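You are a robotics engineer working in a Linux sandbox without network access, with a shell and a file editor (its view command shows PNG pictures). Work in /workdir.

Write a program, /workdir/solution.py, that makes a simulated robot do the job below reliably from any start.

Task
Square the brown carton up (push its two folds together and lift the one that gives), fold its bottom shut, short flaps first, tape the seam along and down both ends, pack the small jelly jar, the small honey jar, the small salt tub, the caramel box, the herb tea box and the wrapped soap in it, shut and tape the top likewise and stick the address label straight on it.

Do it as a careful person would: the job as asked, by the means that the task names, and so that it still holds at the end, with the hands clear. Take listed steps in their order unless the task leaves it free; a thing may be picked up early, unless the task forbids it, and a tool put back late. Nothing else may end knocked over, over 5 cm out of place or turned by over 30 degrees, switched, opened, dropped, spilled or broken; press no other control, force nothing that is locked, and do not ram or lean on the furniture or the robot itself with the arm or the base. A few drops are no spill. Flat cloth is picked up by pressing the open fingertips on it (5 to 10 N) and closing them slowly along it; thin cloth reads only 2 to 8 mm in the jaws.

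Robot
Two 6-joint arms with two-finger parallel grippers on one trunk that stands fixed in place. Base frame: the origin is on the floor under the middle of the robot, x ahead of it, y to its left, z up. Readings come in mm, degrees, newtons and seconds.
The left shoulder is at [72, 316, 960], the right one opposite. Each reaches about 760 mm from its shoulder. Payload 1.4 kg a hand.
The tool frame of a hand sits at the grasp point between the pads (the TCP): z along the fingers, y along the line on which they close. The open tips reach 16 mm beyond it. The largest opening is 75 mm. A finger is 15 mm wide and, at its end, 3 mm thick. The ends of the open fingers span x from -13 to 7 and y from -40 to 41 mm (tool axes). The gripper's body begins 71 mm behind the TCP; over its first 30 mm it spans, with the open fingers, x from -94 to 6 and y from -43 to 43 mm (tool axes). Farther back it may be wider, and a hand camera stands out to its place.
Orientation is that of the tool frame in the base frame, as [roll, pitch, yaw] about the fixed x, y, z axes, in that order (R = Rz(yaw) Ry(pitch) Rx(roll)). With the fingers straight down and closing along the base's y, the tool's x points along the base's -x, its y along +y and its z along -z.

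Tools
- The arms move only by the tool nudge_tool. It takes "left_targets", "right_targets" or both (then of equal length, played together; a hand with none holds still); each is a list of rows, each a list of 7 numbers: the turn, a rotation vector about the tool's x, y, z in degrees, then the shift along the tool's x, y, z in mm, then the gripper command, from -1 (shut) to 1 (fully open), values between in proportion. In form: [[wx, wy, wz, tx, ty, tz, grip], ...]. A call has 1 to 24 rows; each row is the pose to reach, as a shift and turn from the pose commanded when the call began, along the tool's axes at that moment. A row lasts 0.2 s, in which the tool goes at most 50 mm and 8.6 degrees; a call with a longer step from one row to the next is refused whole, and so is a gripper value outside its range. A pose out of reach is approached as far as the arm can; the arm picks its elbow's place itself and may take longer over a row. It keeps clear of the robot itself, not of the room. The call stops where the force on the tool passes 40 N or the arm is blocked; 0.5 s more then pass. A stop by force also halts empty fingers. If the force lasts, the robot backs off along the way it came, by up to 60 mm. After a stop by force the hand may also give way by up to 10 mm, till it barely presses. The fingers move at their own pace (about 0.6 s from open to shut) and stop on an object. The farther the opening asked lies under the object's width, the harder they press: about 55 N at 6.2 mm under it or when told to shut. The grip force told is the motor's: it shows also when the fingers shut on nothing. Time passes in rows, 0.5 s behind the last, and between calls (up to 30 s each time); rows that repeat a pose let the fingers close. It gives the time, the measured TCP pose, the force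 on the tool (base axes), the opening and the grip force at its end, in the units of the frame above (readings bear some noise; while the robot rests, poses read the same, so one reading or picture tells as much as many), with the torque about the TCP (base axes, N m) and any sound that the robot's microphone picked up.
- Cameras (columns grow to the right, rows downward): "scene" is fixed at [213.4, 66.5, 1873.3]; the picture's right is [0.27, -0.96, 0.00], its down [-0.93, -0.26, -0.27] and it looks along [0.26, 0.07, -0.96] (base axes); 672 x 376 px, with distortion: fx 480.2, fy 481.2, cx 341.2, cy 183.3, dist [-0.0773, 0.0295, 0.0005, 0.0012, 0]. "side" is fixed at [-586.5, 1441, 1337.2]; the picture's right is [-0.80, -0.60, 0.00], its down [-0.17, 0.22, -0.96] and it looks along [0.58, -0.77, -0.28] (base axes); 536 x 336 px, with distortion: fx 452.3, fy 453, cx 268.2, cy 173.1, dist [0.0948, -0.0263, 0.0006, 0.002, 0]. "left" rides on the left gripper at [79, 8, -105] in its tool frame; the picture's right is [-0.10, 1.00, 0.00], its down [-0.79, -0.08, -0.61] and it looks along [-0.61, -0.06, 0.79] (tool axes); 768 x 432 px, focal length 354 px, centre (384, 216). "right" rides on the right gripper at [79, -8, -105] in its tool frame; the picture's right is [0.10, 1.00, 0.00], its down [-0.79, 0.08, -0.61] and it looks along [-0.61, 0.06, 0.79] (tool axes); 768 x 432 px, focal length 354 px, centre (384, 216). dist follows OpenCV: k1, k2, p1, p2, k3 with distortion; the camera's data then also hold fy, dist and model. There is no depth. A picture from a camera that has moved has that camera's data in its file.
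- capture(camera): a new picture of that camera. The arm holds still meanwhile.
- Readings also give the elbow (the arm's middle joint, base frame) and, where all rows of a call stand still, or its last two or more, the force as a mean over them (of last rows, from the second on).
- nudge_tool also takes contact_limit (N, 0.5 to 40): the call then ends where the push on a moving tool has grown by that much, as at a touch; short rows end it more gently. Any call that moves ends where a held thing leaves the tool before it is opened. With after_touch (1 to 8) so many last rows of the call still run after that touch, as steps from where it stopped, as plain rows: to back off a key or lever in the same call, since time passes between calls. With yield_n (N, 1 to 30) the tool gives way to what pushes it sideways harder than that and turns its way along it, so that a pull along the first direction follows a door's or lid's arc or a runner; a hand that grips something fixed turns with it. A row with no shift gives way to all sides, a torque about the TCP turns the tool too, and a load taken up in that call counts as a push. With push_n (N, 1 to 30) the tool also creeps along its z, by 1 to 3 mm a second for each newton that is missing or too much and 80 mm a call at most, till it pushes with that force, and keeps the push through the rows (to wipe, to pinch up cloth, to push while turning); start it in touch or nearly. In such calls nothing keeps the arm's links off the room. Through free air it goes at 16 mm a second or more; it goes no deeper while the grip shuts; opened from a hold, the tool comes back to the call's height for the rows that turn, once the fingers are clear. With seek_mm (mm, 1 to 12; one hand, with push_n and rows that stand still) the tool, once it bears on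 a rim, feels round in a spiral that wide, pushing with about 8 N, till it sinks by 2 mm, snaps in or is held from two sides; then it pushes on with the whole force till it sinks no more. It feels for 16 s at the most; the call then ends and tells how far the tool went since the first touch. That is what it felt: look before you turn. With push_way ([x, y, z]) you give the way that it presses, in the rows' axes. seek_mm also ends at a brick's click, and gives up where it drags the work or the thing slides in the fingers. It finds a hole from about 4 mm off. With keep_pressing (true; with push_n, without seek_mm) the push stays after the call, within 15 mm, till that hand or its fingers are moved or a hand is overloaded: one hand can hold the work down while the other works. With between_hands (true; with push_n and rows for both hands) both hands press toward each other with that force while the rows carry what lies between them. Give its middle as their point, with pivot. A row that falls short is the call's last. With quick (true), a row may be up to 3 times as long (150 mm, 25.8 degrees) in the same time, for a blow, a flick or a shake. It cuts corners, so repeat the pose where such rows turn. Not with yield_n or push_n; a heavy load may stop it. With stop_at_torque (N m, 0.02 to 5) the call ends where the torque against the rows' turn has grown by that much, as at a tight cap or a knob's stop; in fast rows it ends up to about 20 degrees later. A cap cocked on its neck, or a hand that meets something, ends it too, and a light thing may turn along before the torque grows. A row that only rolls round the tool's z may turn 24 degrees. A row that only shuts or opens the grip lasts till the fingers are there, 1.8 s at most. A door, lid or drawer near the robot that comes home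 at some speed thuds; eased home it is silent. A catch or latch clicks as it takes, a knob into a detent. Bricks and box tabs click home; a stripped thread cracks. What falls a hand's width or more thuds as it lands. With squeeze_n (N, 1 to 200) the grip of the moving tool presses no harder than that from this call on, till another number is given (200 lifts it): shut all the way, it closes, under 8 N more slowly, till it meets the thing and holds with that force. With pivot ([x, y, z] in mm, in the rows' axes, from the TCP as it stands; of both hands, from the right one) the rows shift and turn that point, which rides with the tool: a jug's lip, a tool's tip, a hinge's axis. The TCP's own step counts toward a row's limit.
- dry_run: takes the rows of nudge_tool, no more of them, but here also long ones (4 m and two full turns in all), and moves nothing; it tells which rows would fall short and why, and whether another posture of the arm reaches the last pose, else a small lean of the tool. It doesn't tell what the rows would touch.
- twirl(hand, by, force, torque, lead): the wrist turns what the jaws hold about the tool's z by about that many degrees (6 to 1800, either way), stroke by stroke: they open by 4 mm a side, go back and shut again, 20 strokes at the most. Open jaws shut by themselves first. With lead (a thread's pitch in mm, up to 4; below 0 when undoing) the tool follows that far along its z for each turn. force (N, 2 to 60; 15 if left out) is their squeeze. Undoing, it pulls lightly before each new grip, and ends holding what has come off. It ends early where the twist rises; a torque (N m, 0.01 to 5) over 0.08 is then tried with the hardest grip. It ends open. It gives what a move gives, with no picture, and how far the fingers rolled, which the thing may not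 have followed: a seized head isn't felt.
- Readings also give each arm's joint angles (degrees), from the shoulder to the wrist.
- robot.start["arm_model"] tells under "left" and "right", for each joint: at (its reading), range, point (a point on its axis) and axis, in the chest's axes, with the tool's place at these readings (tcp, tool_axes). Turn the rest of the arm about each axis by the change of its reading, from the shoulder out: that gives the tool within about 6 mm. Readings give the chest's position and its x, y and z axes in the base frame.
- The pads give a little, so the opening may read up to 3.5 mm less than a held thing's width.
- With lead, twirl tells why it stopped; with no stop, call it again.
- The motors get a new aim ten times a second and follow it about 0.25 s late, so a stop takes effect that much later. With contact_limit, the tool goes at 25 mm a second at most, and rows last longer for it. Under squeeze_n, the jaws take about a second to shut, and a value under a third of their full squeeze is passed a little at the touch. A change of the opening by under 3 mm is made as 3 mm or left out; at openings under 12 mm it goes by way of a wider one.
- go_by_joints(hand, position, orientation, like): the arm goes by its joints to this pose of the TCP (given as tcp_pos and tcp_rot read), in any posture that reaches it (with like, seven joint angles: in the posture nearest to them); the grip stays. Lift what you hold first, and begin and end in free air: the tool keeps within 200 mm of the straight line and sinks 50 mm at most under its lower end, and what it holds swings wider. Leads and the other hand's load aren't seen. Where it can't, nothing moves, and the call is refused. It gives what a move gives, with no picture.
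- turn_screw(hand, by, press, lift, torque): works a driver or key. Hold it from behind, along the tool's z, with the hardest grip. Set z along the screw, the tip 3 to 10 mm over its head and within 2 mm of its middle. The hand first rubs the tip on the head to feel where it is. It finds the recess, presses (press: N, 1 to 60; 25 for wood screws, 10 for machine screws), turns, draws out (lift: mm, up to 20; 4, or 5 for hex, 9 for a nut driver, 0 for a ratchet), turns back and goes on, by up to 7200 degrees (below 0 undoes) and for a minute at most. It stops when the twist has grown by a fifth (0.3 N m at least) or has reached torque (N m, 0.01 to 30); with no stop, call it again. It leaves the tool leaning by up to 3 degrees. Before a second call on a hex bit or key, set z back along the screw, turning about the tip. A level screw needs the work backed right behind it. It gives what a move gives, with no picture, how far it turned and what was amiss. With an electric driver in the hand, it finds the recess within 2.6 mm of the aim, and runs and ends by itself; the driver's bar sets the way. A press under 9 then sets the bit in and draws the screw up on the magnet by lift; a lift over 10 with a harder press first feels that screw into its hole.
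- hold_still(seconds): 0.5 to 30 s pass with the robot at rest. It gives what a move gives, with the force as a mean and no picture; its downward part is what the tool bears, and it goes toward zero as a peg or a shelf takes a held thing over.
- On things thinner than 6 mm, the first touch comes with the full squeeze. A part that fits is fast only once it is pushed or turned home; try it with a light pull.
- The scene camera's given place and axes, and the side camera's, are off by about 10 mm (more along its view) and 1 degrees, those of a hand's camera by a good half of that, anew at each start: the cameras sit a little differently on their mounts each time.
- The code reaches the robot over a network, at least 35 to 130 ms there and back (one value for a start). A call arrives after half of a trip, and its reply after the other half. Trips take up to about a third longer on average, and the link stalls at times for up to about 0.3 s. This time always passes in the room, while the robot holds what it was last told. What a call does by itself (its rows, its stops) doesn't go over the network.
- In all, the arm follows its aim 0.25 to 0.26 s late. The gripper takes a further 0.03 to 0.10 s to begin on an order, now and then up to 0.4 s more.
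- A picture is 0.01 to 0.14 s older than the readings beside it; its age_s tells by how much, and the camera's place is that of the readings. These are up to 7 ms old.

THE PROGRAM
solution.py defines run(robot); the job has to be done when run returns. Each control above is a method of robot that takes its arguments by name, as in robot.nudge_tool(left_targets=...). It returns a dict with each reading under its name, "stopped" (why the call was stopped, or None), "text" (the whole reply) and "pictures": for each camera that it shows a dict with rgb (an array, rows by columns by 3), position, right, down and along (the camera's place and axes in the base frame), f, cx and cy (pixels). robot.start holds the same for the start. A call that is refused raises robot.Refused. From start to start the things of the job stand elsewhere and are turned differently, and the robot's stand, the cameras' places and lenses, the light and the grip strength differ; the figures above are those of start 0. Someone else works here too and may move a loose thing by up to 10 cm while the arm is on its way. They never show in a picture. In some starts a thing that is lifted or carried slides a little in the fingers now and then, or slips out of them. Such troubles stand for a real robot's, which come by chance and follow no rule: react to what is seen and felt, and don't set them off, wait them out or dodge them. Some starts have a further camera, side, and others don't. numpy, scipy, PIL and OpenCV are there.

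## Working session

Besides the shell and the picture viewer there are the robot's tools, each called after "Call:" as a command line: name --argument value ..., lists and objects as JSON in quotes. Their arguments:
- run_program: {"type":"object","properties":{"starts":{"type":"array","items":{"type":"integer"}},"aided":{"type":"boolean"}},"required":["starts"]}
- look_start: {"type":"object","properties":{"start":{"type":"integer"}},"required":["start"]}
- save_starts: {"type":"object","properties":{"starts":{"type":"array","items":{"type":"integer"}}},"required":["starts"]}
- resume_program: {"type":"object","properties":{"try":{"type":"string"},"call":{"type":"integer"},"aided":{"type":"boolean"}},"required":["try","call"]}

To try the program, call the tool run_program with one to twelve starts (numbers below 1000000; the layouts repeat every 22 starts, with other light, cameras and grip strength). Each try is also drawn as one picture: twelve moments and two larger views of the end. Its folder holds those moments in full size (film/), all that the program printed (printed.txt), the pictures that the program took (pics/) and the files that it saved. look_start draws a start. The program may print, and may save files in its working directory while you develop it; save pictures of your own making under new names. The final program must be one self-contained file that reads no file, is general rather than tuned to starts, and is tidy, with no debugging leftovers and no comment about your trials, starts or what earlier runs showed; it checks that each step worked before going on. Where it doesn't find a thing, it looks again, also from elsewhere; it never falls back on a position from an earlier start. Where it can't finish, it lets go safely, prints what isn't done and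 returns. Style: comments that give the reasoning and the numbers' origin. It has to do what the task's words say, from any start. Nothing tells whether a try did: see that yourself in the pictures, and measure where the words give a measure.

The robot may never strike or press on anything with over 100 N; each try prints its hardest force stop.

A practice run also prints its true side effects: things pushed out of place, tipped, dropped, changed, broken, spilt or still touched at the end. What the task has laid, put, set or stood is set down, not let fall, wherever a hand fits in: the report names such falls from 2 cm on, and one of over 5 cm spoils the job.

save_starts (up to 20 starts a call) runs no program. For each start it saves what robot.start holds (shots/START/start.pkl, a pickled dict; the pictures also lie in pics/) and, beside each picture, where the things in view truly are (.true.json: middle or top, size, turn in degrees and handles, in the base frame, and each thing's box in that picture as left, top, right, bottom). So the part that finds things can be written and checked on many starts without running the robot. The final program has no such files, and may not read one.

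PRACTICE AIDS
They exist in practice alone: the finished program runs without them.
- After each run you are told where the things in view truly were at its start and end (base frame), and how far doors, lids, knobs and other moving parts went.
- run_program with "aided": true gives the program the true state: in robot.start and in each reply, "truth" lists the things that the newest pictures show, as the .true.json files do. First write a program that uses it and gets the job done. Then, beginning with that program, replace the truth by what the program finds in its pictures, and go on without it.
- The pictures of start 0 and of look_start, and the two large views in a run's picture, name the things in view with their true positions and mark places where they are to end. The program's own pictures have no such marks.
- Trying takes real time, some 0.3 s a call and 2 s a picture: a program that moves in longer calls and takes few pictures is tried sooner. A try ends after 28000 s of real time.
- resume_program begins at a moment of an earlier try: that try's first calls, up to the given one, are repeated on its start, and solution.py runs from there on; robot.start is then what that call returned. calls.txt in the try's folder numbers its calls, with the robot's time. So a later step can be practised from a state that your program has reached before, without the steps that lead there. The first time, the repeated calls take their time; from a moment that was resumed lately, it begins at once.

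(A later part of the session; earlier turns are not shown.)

View /workdir/v/tapes_126_0.png

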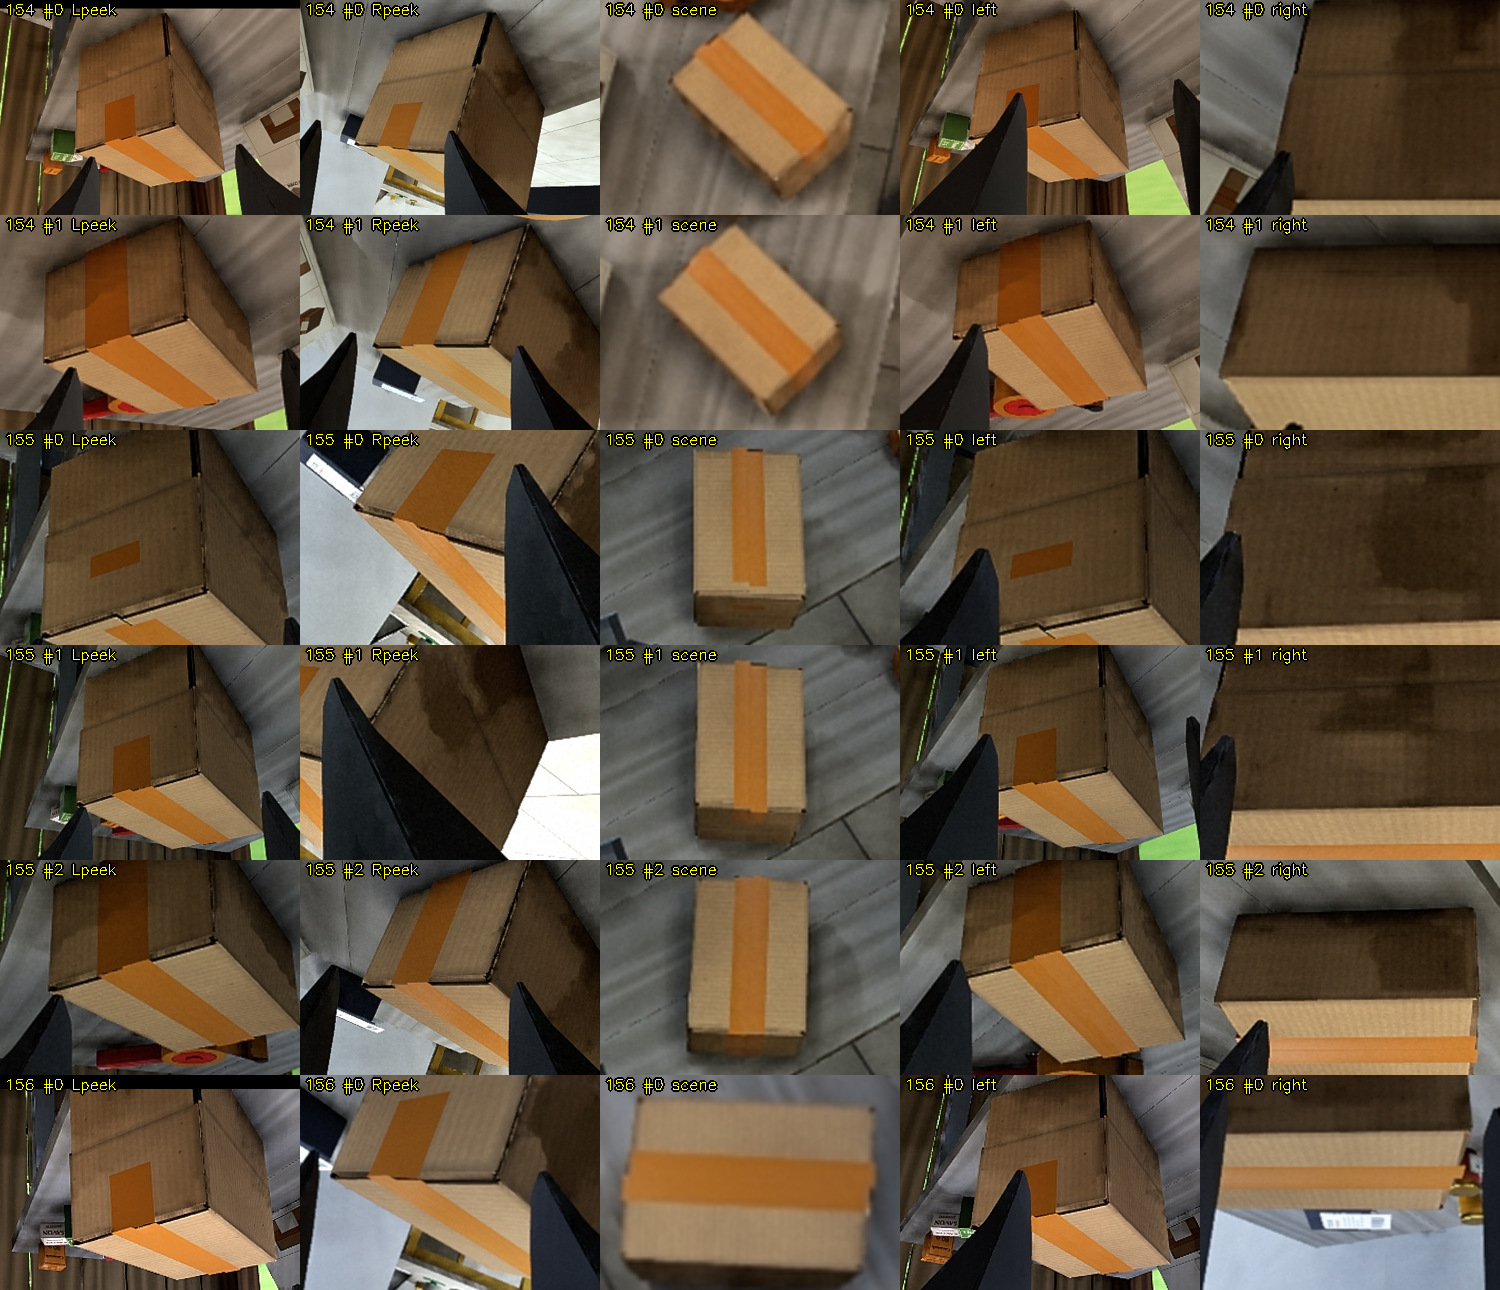

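View /workdir/v/tapes_126_1.png

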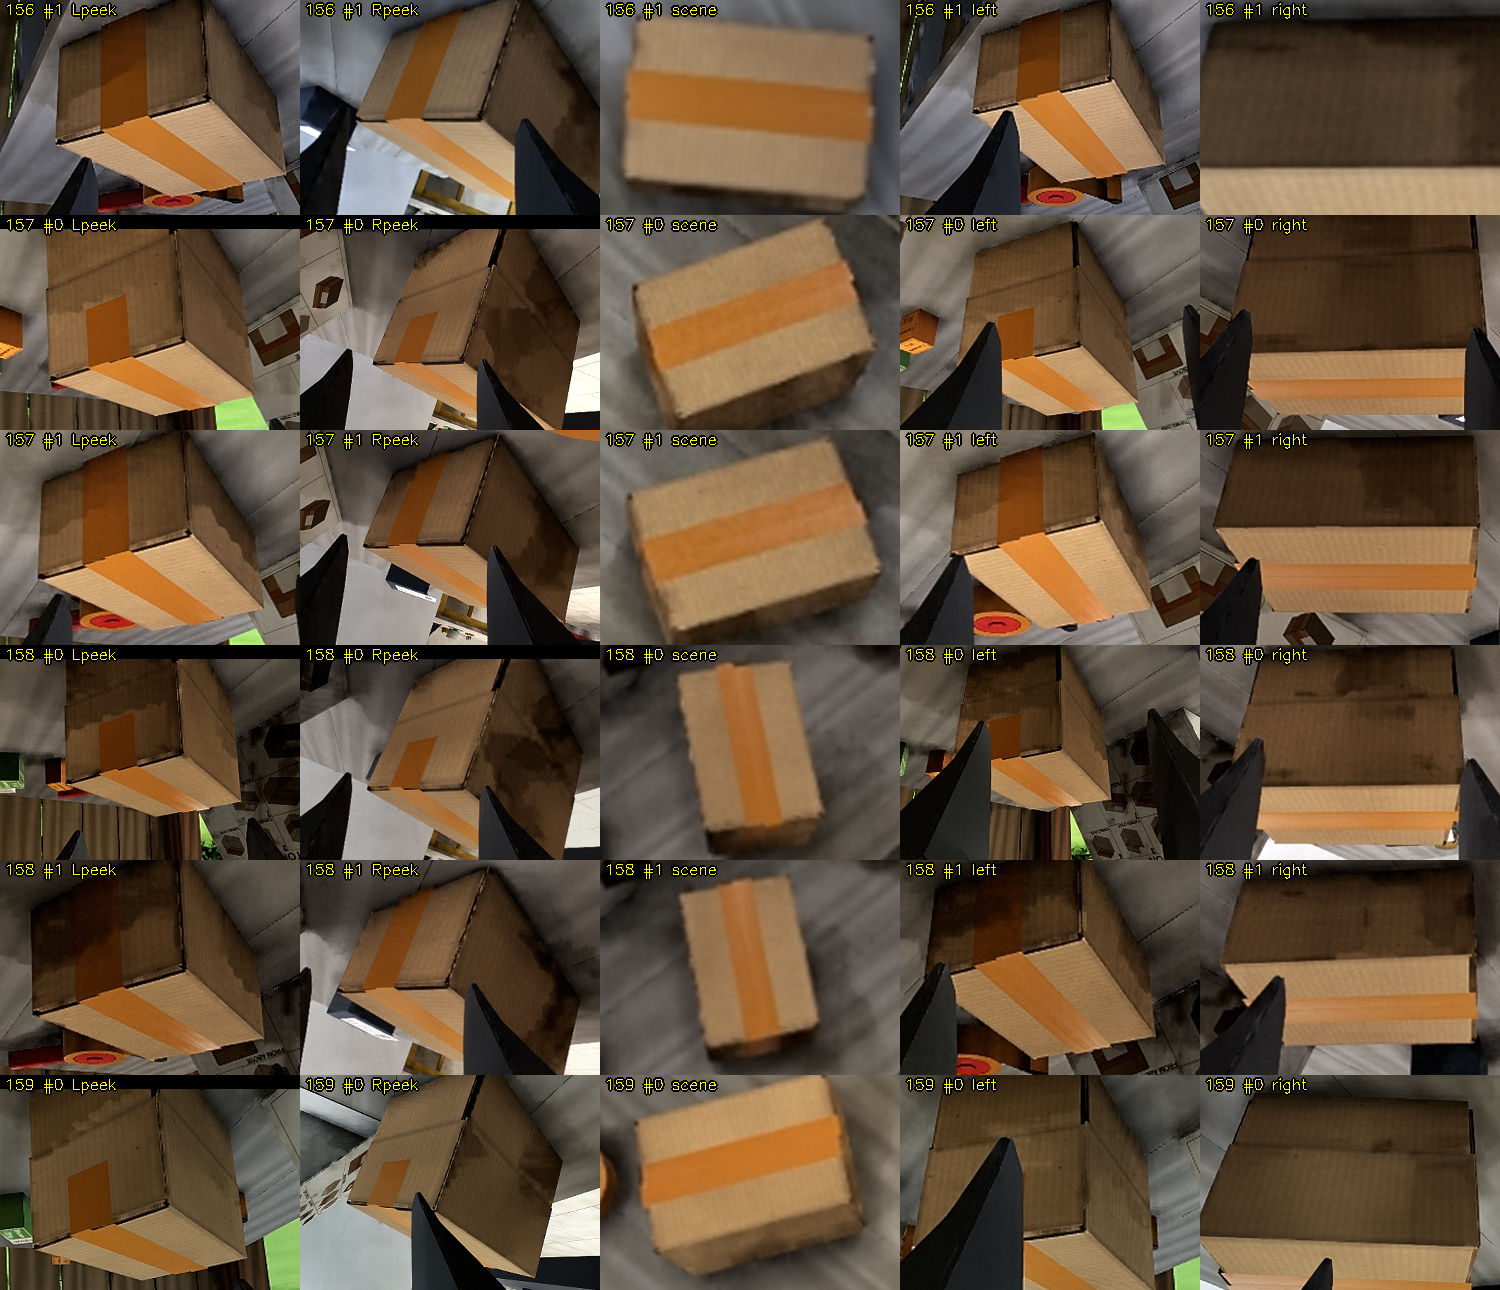

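View /workdir/v/tapes_126_2.png

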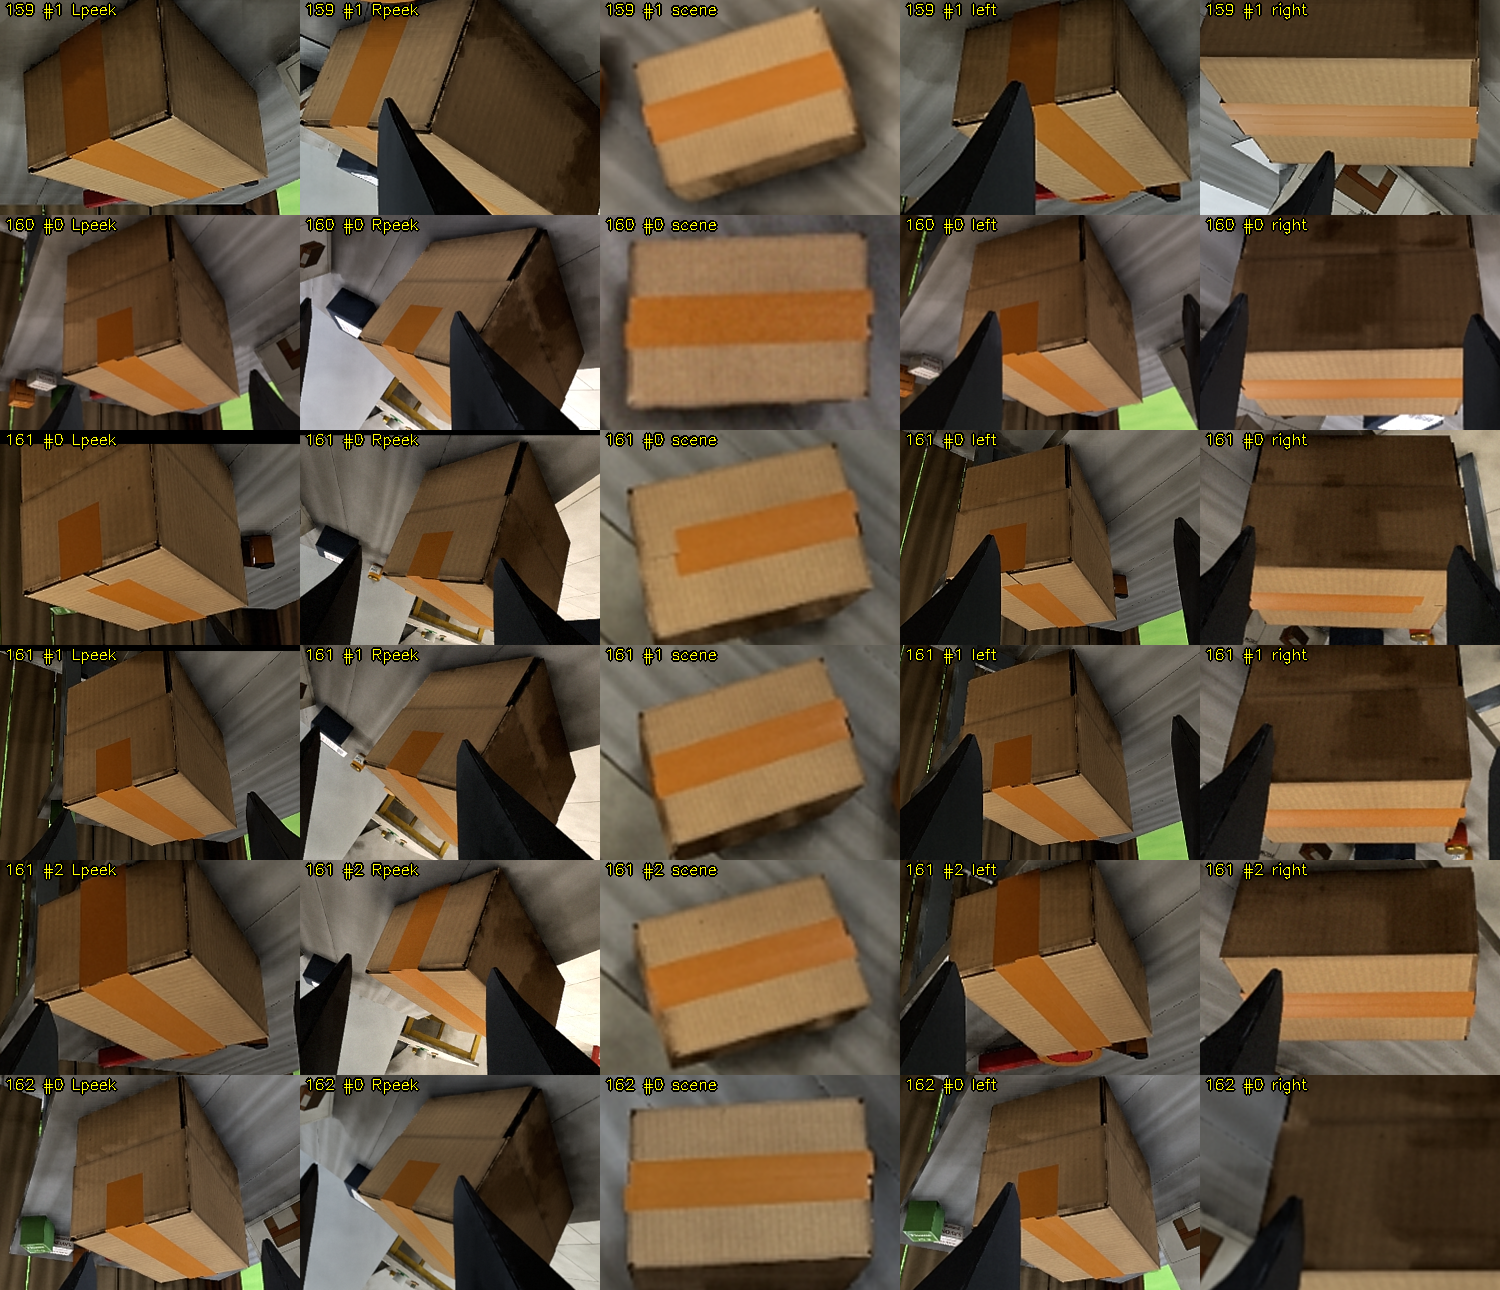

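View /workdir/v/tapes_126_3.png

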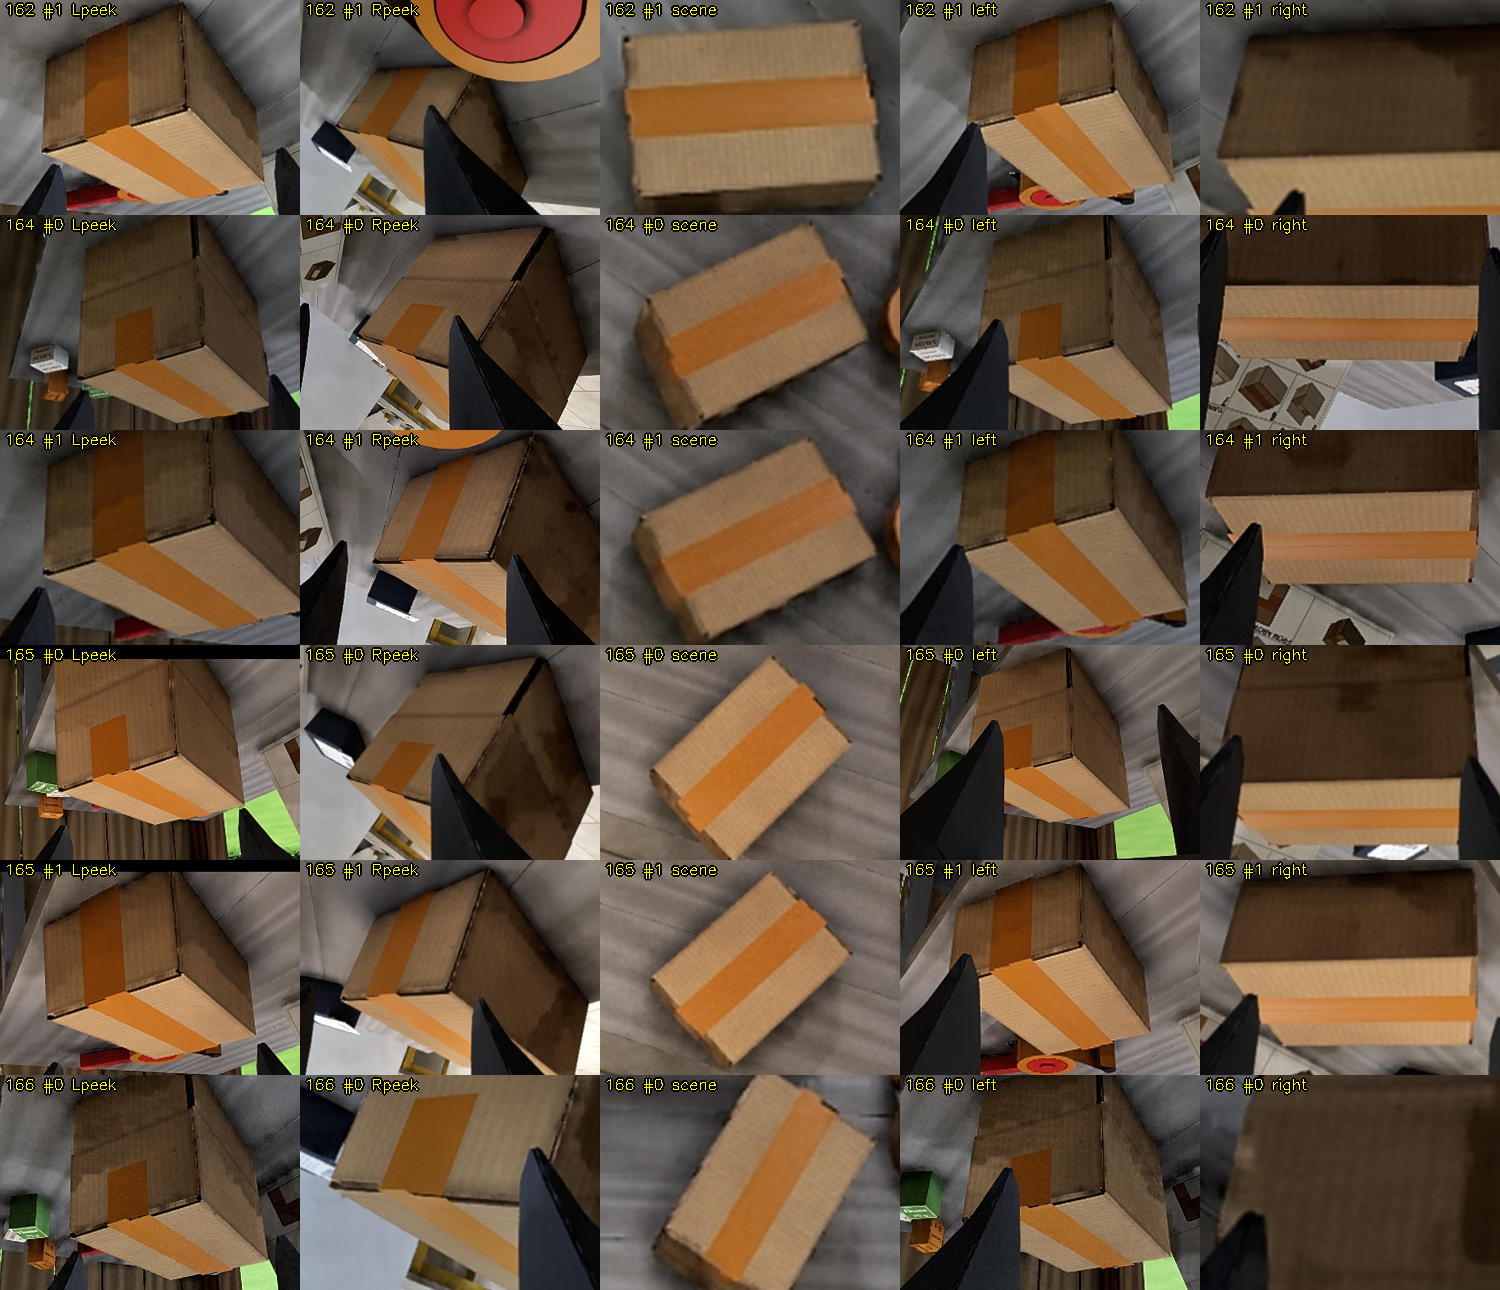

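```bash
cd /workdir && cat src/f_carry.py src/k_pack.py
```

```text
# =====================================================================================
# Carrying the goods
# =====================================================================================
PINCH = V(-3, 0, 6)  # the middle of what the pads touch in a shallow grip


def grips(item):
    """Tool axes that close level on the item: from all sides, leaning about the closing line."""
    headings = np.arange(0, 360, 15) if item.round else item.x[2] + np.arange(0, 360, 90)
    return np.array([tool(lean, yaw=h) for h in headings for lean in (0, -10, 10, -20, 20, 30, 40, 50)])


def rate_grips(bot, arm, item, Rs, p):
    """The merit of coming down with these tool axes on the item as it would stand at p."""
    tcps = (p + Z * item.hold - Rs @ PINCH)[:, None] + V(0 * Z, 65 * Z)
    merit = bot.rate(arm, tcps, Rs[:, None], 75, bot.obstacles(item), 8, False, weight=3)
    return merit + 12 * (-Rs[:, 2, 2] - 1)


def width_in(item, R):
    return item.size[1] if item.round else abs(R[:, 1] @ rot(Z, item.x[2])) @ item.size


def take(bot, arm, item, choose):
    """Picks the item up with the tool axes that choose() gives for it as it stands."""
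    settled = False
    for _ in range(5):
        R, before = choose(), item.x
        bot.go(arm, item.p + Z * (item.size[2] + 55), R, 1, point=PINCH)
        moved = 0 if settled else follow(bot, item, arm)
        turn = 0 if item.round else wrap(item.x[2] - before[2], 90)
        settled = moved == np.inf and norm(item.x[:2] - before[:2]) < 10  # it is there, but only to be made out from farther off
        if moved > 25 or abs(turn) > 20:
            continue
        R = rot(Z, turn) @ R
        p, width = item.p + Z * item.hold, width_in(item, R)
        bot.play({arm: arm.plan([(p + Z * 40, R), (p + Z * 15,), (p,)], PINCH, step=20)})
        if arm.at(PINCH)[2] < p[2] + 8:  # otherwise a finger stands on something
            # Thin cartons are spoilt by a hard grip; glass is heavier and takes more.
            bot.play({arm: arm.plan([(None, None, -1)])}, squeeze_n=25 if item.round else 12)
            if abs(arm.gap - width + 1) < 6:
                arm.load = item.weight, PINCH + R.T @ Z * (item.size[2] / 2 - item.hold)
                arm.held, item.grasp = V((*(PINCH + R.T @ Z * (27 - item.hold)), 27)), (R, item.x[2])
                if not bot.move(arm, p + Z * 80, point=PINCH, step=25):
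                    bot.move(arm, rows=5)  # if the fingers are empty, they need a second to show it
                if arm.gap > width - 8:
                    bot.things.remove(item)
                    item.holder, arm.lost_at = arm, None
                    return
                arm.load = arm.held = None
        bot.play({arm: arm.plan([(None, None, 1), (p + Z * 80,)], PINCH)})
    raise Failed(f'the {item.name} could not be picked up')


def put(bot, arm, item, p, R, rise=70):
    """Sets the held item down at p with the tool at R. If it slips out on the way, it is looked for."""
    width, grip = width_in(item, item.grasp[0]), p + Z * item.hold
    bot.go(arm, grip + Z * rise, R, point=PINCH)
    if arm.gap > width - 8:
        bot.play({arm: arm.plan([(grip + Z * 15,)], PINCH, step=25) + arm.plan([(grip,)], PINCH, rows=1)})
    item.holder = None
    if arm.gap < width - 8 or arm.lost_at is not None:
        return find_lost(bot, arm, item)
    arm.load = arm.held = None
    bot.play({arm: arm.plan([(None, None, opening(min(75, width + 12)))])}, squeeze_n=200)
    bot.move(arm, grip + Z * rise, point=PINCH, step=25)
    item.x = V(p[0], p[1], item.grasp[1] + heading(R @ item.grasp[0].T @ X))
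    bot.things.append(item)


def hand_for(bot, item):
    return bot.left if item.round else bot.right


def easiest(bot, items):
    """Of these items the one that leaves the hand most room, or a neighbour that has to go first."""
    def merit(item):
        return rate_grips(bot, hand_for(bot, item), item, grips(item), item.p).max()

    best = max(items, key=merit)
    if merit(best) > 12:
        return best
    return max([item for item in bot.items if item in bot.things and norm(item.p - best.p) < 110], key=merit)


def free_spot(bot, item, zone):
    """A place outside the zone, on its own hand's side, where that hand reaches the item well when upright."""
    side = hand_for(bot, item).side
    spots = grid(np.arange(max(bot.edge + 60, 290), 620, 15), np.arange(*((bot.fence + 85, 0) if side > 0 else (0, 660)), 15), [TABLE])
    out = norm((spots - base(side)) * LEVEL)
    room, at_gun = distance(spots + Z * 30, bot.obstacles(item)), distance(spots, hand_zone(bot.right, [gun_grip(bot.gun.x)]))
    merit = np.minimum(room, 70) - 5 * np.maximum(42 - room, 0) - 3 * np.maximum(40 - distance(spots, zone), 0) \
        - 0.7 * np.maximum(40 - at_gun, 0) - 0.02 * norm(spots - item.p) - 0.5 * np.maximum(out - 450, 0) - np.maximum(270 - out, 0)
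    return spots[merit.argmax()]


def best_turn(bot, arm, item, R, spot):
    """The merit of setting the item down there from this grip, and the tool axes that do it best."""
    turns = np.arange(-90, 91, 15)
    Rs = rv(turns[:, None] * Z) @ R
    merit = rate_grips(bot, arm, item, Rs, spot) - 0.02 * abs(turns)
    return merit.max(), Rs[merit.argmax()]


def put_aside(bot, arm, zone):
    item = next(item for item in bot.items if item.holder is arm)
    spot = free_spot(bot, item, zone)
    put(bot, arm, item, spot, best_turn(bot, arm, item, item.grasp[0], spot)[1])


def set_aside(bot, item, zone):
    arm, spot = hand_for(bot, item), free_spot(bot, item, zone)

    def choose():
        Rs = grips(item)
        merit = rate_grips(bot, arm, item, Rs, item.p)
        return Rs[max(merit.argsort()[-10:], key=lambda i: merit[i] + best_turn(bot, arm, item, Rs[i], spot)[0])]

    take(bot, arm, item, choose)
    put_aside(bot, arm, zone)


def hand_zone(arm, poses):
    """Where goods would be in the way of the open hand at these poses."""
    return [block(middle * LEVEL + Z * TABLE, (radius, radius, 99)) for pose in poses
            for middle, radius in zip(*arm.balls(arm.reach(*pose)[0], 75)) if middle[2] - radius < TABLE + 70]


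def clear_for(bot, arm, poses, margin=28):
    zone = hand_zone(arm, poses)
    for item in bot.items:
        if zone and item in bot.things and distance(item.p, zone) < margin:
            set_aside(bot, item, zone + standing_zone(bot))
# =====================================================================================
# Packing. The hand has to go 12 cm down between the standing flaps. Each arm fills the row along its own
# long wall, with its camera outside that flap. The ends of a row are reached by setting the item down
# tilted: let go, it settles outward. The low soap needs the whole hand inside.
# =====================================================================================
FLOOR = 8.0  # the top of the shut flaps
# Each item's place along the seam and left of it, and the camera's heading against the seam.
CELLS = {'jelly jar': (76, 42, 90), 'honey jar': (-72, 42, 90), 'salt tub': (2, 46, 90),
         'caramel box': (-72, -42, -90), 'herb tea box': (70, -42, -90), 'soap': (0, -30, 180)}


def lining(bot):
    """What the hand may meet in the carton."""
    walls, flaps, _ = bot.carton.panels(bot.carton.x)
    return walls + flaps + [block(local(bot.carton.x, (a, n, FLOOR + size[2] / 2)), size / 2, rot(Z, bot.carton.x[2]))
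                            for a, n, size in bot.packed]


def stowing(bot, arm, item, lean, width):
    """The best way to stand the item near its cell: its merit, the place, and the pinch and tool axes at release."""
    carton, blocks, cell = bot.carton, lining(bot), V(*CELLS[item.name])

    def poses(x):  # x: place (2), the camera's heading, the tilt of the item's top (2), the height of release
        tilt = np.c_[x[:, 3:5], 0 * x[:, 0]] @ rot(Z, carton.x[2]).T + 1e-6 * X
        T, edge = rv(np.cross(Z, tilt)), unit(tilt) * width / 2
        foot = local(carton.x, np.c_[x[:, :2], FLOOR + abs(x[:, 5])])
        pinch = foot + edge + np.einsum('kij,kj->ki', T, Z * item.hold - edge)
        return foot, pinch, T @ rv(Z * (carton.x[2] + x[:, 2:3] + 180)) @ tool(lean)

    def merit(x):
        foot, pinch, Rs = poses(x)
        tcps = np.stack([pinch - Rs @ (PINCH + Z * back) for back in (0, 20)], 1)
        hand = bot.rate(arm, tcps, Rs[:, None], width + 8, blocks, 8, False, ((), ()), 2)
        tilt = norm(x[:, 3:5])
        return hand + 2 * np.minimum(distance(foot + Z * 20, blocks) - item.size[0] / 2, 4) - 0.25 * norm(x[:, :2] - cell[:2]) \
            - abs(x[:, 2] - cell[2]) * (0.02 if item.round else 0.2) - 0.1 * tilt - 2 * np.maximum(tilt - 22, 0) \
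            - 0.3 * abs(x[:, 5]) - 3 * np.maximum(abs(x[:, 5]) - 12, 0)

    starts = [np.r_[cell, -cell[0] / 4, across, 4] for across in (-10, 0, 10)]
    x, best = climb(starts, (2, 2, 5, 2, 2, 2), merit)
    return (best, x[:2], *(part[0] for part in poses(x[None])[1:]))


def way_out(bot, arm, item, pinch, R, gap):
    """Poses from the release up to where the item clears the flaps. The hand leans as its reach requires."""
    ways, blocks = [(pinch, R), (pinch - R[:, 2] * 20, R)], lining(bot)
    shifts, turns = grid((-7, 0, 7), (-7, 0, 7), [22]), grid((-5, 0, 5), (-5, 0, 5), [0])
    shifts, turns = np.repeat(shifts, 9, 0), np.tile(turns, (9, 1))
    while ways[-1][0][2] < bot.carton.top[2] + FLAP + item.size[2]:
        ps, Rs = ways[-1][0] + shifts, rv(turns) @ ways[-1][1]
        merit = bot.rate(arm, (ps - Rs @ PINCH)[:, None], Rs[:, None], gap, blocks, 15, False, ((), ()))
        i = (merit - 0.1 * norm(shifts * LEVEL) - 0.1 * norm(turns)).argmax()
        ways.append((ps[i], Rs[i]))
    return ways


def stow(bot, item):
    """Stands the item in the carton. Tells whether it got there: it may slip out of the fingers on the way."""
    arm, carton, rated = hand_for(bot, item), bot.carton, {}

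    def merit(R):
        key = round(np.degrees(np.arcsin(-R[2, 0]))), round(width_in(item, R))
        if key not in rated:
            rated[key] = stowing(bot, arm, item, *key)[0]
        return rated[key]

    def merits():
        Rs = grips(item)
        Rs = Rs[abs(Rs[:, 2, 0]) < sind(25)]
        return Rs, rate_grips(bot, arm, item, Rs, item.p), V(*map(merit, Rs))

    def choose():
        Rs, taking, placing = merits()
        return Rs[(taking + 2 * placing).argmax()]

    def way_in():
        R = item.grasp[0]
        width = width_in(item, R)
        _, place, pinch, R = stowing(bot, arm, item, np.degrees(np.arcsin(-R[2, 0])), width)
        return place, way_out(bot, arm, item, pinch, R, width + 8)[::-1]

    if merits()[1].max() < 22:  # the steep hand doesn't get at it where it stands
        set_aside(bot, item, packing_zone(bot))
    take(bot, arm, item, choose)
    width = width_in(item, item.grasp[0])
    given = 0 * X
    # How far the hand may stay behind, since a hard push on a flap's edge would bend it, and how far it goes aside:
    for patience, aside in ((14, 0), (14, 8), (14, -8), (20, 14), (20, -14), (34, 4)):
        carton.x[4:] = 1
        hover(bot, carton, lambda: {arm: (*way_in()[1][0], None, PINCH)}, [bot.other(arm)])
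        if arm.gap < width - 8:
            item.holder = None
            find_lost(bot, arm, item)
            return False
        place, ways = way_in()
        ways = [(p + given * aside, R) for p, R in ways]
        for i, way in enumerate(ways):
            bot.move(arm, *way, point=PINCH, step=16)
            if arm.behind > patience:
                break
        short = arm.at(PINCH)[2] - ways[-1][0][2]
        LOG('   short', round(short), 'gap', arm.gap)  #D
        if short < patience:
            bot.move(arm, arm.aim[0] - Z * 7)  # the planned release is about that high
            arm.load = arm.held = item.holder = None
            bot.play({arm: arm.plan([(None, None, opening(width + 9))])}, squeeze_n=200)
            bot.packed.append((*place, item.size))
        elif not given.any():  # it stands on something: a slanting touch has pushed it away from that, a level one tipped it there
            given = unit((arm.pose()[0] - arm.aim[0]) * LEVEL + 1e-6 * X)
        bot.play({arm: arm.plan(ways[i::-1], PINCH, step=25)})
        if not item.holder:
            it(bot)  #D
            return True
    raise Failed(f'the {item.name} does not go into the carton')


def packing_zone(bot):
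    return [block(local(bot.carton.x, 0 * X), (150, 130, 99), rot(Z, bot.carton.x[2]))]


def pack(bot):
    bot.packed, bot.carton.slack = [], 1  # seen edge-on, the unbent flaps are better known than they are measured
    for name in CELLS:
        item = next(item for item in bot.items if item.name == name)
        for _ in range(3):
            if (first := easiest(bot, [item])) is item:
                break
            set_aside(bot, first, packing_zone(bot) + [block(item.p, (70, 70, 99))])
        watch(bot, bot.other(hand_for(bot, item)))
        if not any(stow(bot, item) for _ in range(3)):
            raise Failed(f'the {name} keeps slipping out')
    bot.carton.slack = Carton.slack
    watch(bot, *bot.arms)
```

```bash
cd /workdir && cat src/e_survey.py
```

```text
# =====================================================================================
# Looking round. The hands take pictures of the flat carton from very different postures:
# as it must come out at one place in all of them, they tell each arm's errors.
# =====================================================================================
# Postures of the right hand, which the left one takes mirrored: TCP, then lean ahead, lean aside, spin, yaw.
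REST = (240, -330, 990, 5, 0, 0, 0)
NEAR, FAR = (310, -350, 975, -6, 0, 0, -8), (400, -320, 960, 5, 10, -35, 0)
WIDE, WIDE_FAR = (310, -500, 990, 0, 0, 0, -35), (420, -480, 980, 10, 0, -20, -20)  # the left side has no fence
SIDEWAYS, AHEAD, ROLLED = (350, -290, 935, 0, 40, 30, 0), (290, -300, 980, 40, -10, 20, 0), (340, -300, 950, 40, 20, 100, 0)
ACROSS, OVER, BEYOND = (350, -30, 910, 30, 40, -30, 0), (330, -40, 920, 20, -20, 30, 0), (490, -40, 950, 40, 10, 90, 0)
WATCH = (300, -240, 1000, 25, 0, 0, 48)  # shows the middle of the table and doesn't hide it from above
ASIDE = (300, -335, 1000, 25, 0, 0, 56)  # the same, and clear of the other hand with the carton
ROUND = ((WIDE, NEAR), (WIDE_FAR, FAR), (SIDEWAYS, ACROSS), (ROLLED, OVER), (ROLLED, BEYOND), (AHEAD, ROLLED),
         (OVER, ROLLED), (BEYOND, AHEAD), (ACROSS, SIDEWAYS), (NEAR, REST))


def posture(arm, numbers):
    x, y, z, ahead, aside, spin, yaw = numbers
    return V(x, y * arm.side, z), tool(ahead, aside * arm.side, spin * arm.side, yaw * arm.side)


def rest(bot, *arms, grip=None):
    """Takes the hands out of the way of the work and of the scene camera."""
    for arm in arms or bot.arms:
        if norm(arm.aim[0] - posture(arm, REST)[0]) > 5:
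            bot.go(arm, *posture(arm, REST), grip)


def look_round(bot):
    views = []
    for pair in ((REST, REST),) + ROUND:
        moved = [arm for arm, new in zip(bot.arms, pair) if norm(arm.aim[0] - posture(arm, new)[0]) > 5]
        bot.move_both(*[(*posture(arm, new), 1) for arm, new in zip(bot.arms, pair)], by_joints=True)
        views += [bot.look(arm) for arm in moved + [None] * (not views)]
    return views


def calibrate(bot, views, things, reaches):
    fit(views, things, bot.things, reaches, calibrate=True)
    for view in views:
        view.place()


def rough_errors(arm, views, sheet):
    """Draws errors at random, ever nearer to the best so far: the fit needs the sheet within 30 px to begin with."""
    rims = [rim(185 + out, 127 + out, 10) for out in (-30, -12, 12, 30)]
    points, signs = local(sheet.x, np.concatenate(rims)), np.repeat((1, 1, -1, -1), len(rims[0]))
    random = np.random.default_rng(0)

    def merit(error):
        for view in views:
            view.eye, view.axes = view.pose(error)
        total, count = sightings(views, card, points)
        return signs @ (total - count / 2) - norm((error - arm.usual) / arm.spread) ** 2

    for scale in (0.7, 0.5, 0.4, 0.3, 0.2):
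        arm.error[:] = max([arm.error, *arm.error + scale * arm.spread * random.normal(size=(50, len(arm.error)))], key=merit)


def survey(bot, views):
    for arm in bot.arms:
        find_mount(arm, [v for v in views if v.arm is arm])
    for view in views:
        view.place()
    bot.carton = Sheet()
    poses = grid(np.arange(250, 720, 12), np.arange(-350, 400, 12), Sheet.yaws)
    score = bot.carton.search(views[:5], poses)
    if score.max() < 0.25:
        raise Failed('the flat carton is not to be seen')
    bot.carton.x = poses[score.argmax()]
    bot.things = [bot.carton]
    fit([view for view in views if not view.arm], bot.things, reaches=(12, 8, 5))
    for arm in bot.arms:
        rough_errors(arm, [view for view in views if view.arm is arm], bot.carton)
    calibrate(bot, views, bot.things, (30, 20, 12))
    calibrate(bot, views, bot.things, (8, 5, 3))
    bot.board, bot.gun, bot.label, bot.items = Board(), Gun(), Label(), [Item(name) for name in GOODS]
    bot.fence = find_fence(views)
    bot.room.append(block((600, bot.fence - 100, 1000), (900, 100, 1000)))
    for thing in [bot.board, bot.gun, bot.label] + bot.items:
        locate(bot, views, thing)
        bot.things.append(thing)
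    calibrate(bot, views, [t for t in bot.things if t is not bot.board and t.x is not None], (4, 3, 3))
    for thing in bot.things:
        if thing.x is None and thing is not bot.board:
            look_for(bot, thing, views, bot.arms)
    # The table reaches at least as near to the robot as what lies on it.
    bot.edge = min(corners(bot.carton.blocks()[0])[:, 0].min() + 15, min(item.p[0] for item in bot.items) - 30)


def watch(bot, *arms, where=WATCH):
    """Takes the hands to where they see the work."""
    for arm in arms:
        if norm(arm.aim[0] - posture(arm, where)[0]) > 5:
            bot.go(arm, *posture(arm, where), 1)


def look_for(bot, thing, views, arms):
    """Searches for a thing with more and more pictures from these arms: for what is carried, on the whole table."""
    for pair in ((WATCH, WATCH), (WIDE, NEAR), (WIDE_FAR, FAR), (SIDEWAYS, ACROSS)):
        for arm in arms:
            bot.go(arm, *posture(arm, pair[arm is bot.right]), 1)
        views = views + [bot.look(camera) for camera in (None, *arms)]
        if locate(bot, views, thing, None if isinstance(thing, (Item, Gun)) else thing.x, 230):
            return
    raise Failed(f'the {thing.name} is not to be seen')


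def find_lost(bot, arm, thing):
    """Looks for what has slipped out of the hand: from above where that was, then on the whole table."""
    below = (arm.aim[0] if arm.lost_at is None else arm.lost_at) * LEVEL + Z * TABLE
    arm.load = arm.held = arm.lost_at = None
    above = below + Z * (distance(below, bot.carton.blocks()) < 120) * 100 + Z * 190
    bot.play({arm: arm.plan([(None, None, 1)])}, squeeze_n=200)
    bot.go(arm, above, arm.reaching(tool(5), above))
    bot.things.append(thing)
    if not locate(bot, [bot.look(camera) for camera in (None, *bot.arms)], thing, below, 160):
        look_for(bot, thing, [], [arm])


def follow(bot, thing, *cameras):
    """Finds a thing afresh, as it may have been moved, and tells how far.

    A camera is an arm, or None for the scene. If the arms had to go and look for it, the answer is infinite.
    """
    before = thing.x
    views = [bot.look(camera) for camera in cameras]
    if not thing.confirm(views, bot.things, before[:3]) or thing.support < 0.57:
        thing.x = before
        views += [bot.look(camera) for camera in (None, *bot.arms) if camera not in cameras]
        if not locate(bot, views, thing, before):
            look_for(bot, thing, [], [arm for arm in cameras if arm])
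            return np.inf
    return norm(thing.x[:2] - before[:2])


def glance(bot, *cameras):
    """Follows the carton while a hand partly hides it, and tells whether it could.

    With so little outline a fit may settle beside the truth, so it is begun from several poses.
    """
    carton, before, views, fits = bot.carton, bot.carton.x, [bot.look(camera) for camera in cameras], []
    for shift in np.r_[[0 * X], np.diag((14, 14, 9)), -np.diag((14, 14, 9))]:
        carton.x = before
        fits.append((carton.confirm(views, bot.things, before[:3] + rot(Z, before[2]) @ shift), carton.support, carton.x))
    good, carton.support, x = max(fits, key=lambda found: found[:2])
    carton.x = x if good else before
    return good


def recognise(bot, *cartons):
    """Looks which of these ways the carton stands, each with its likely place, the expected one first. Gives the pictures."""
    watch(bot, *bot.arms)
    views = [bot.look(camera) for camera in (None, *bot.arms)]

    def merit(carton):
        bot.things[0] = bot.carton = carton
        return locate(bot, views, carton, carton.x) * carton.support

    merits = [merit(cartons[0])]
    if merits[0] < 0.75:
        merits += [merit(carton) - 0.05 for carton in cartons[1:]]
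    bot.things[0] = bot.carton = cartons[np.argmax(merits)]
    LOG('    recognise', bot.carton.state, np.round(merits, 2).tolist(), bot.carton.x.round())  #D
    if max(merits) <= 0:
        look_for(bot, bot.carton, views, bot.arms)
    return views


def hover(bot, thing, poses, also=(), within=20):
    """Takes hands to their poses(), which depend on where the thing is, and looks from there until it has stayed put.

    poses() gives {arm: (place, tool axes, grip, the point of the tool)}.
    """
    settled = False
    for _ in range(5):
        for arm, (*pose, point) in poses().items():
            bot.go(arm, *pose, point=point)
        before = thing.x
        if settled or follow(bot, thing, None, *poses(), *also) < within:
            return
        settled = norm(thing.x[:2] - before[:2]) < 10  # it is there, but only to be made out from farther off
    raise Failed(f'the {thing.name} does not stay in its place')
```

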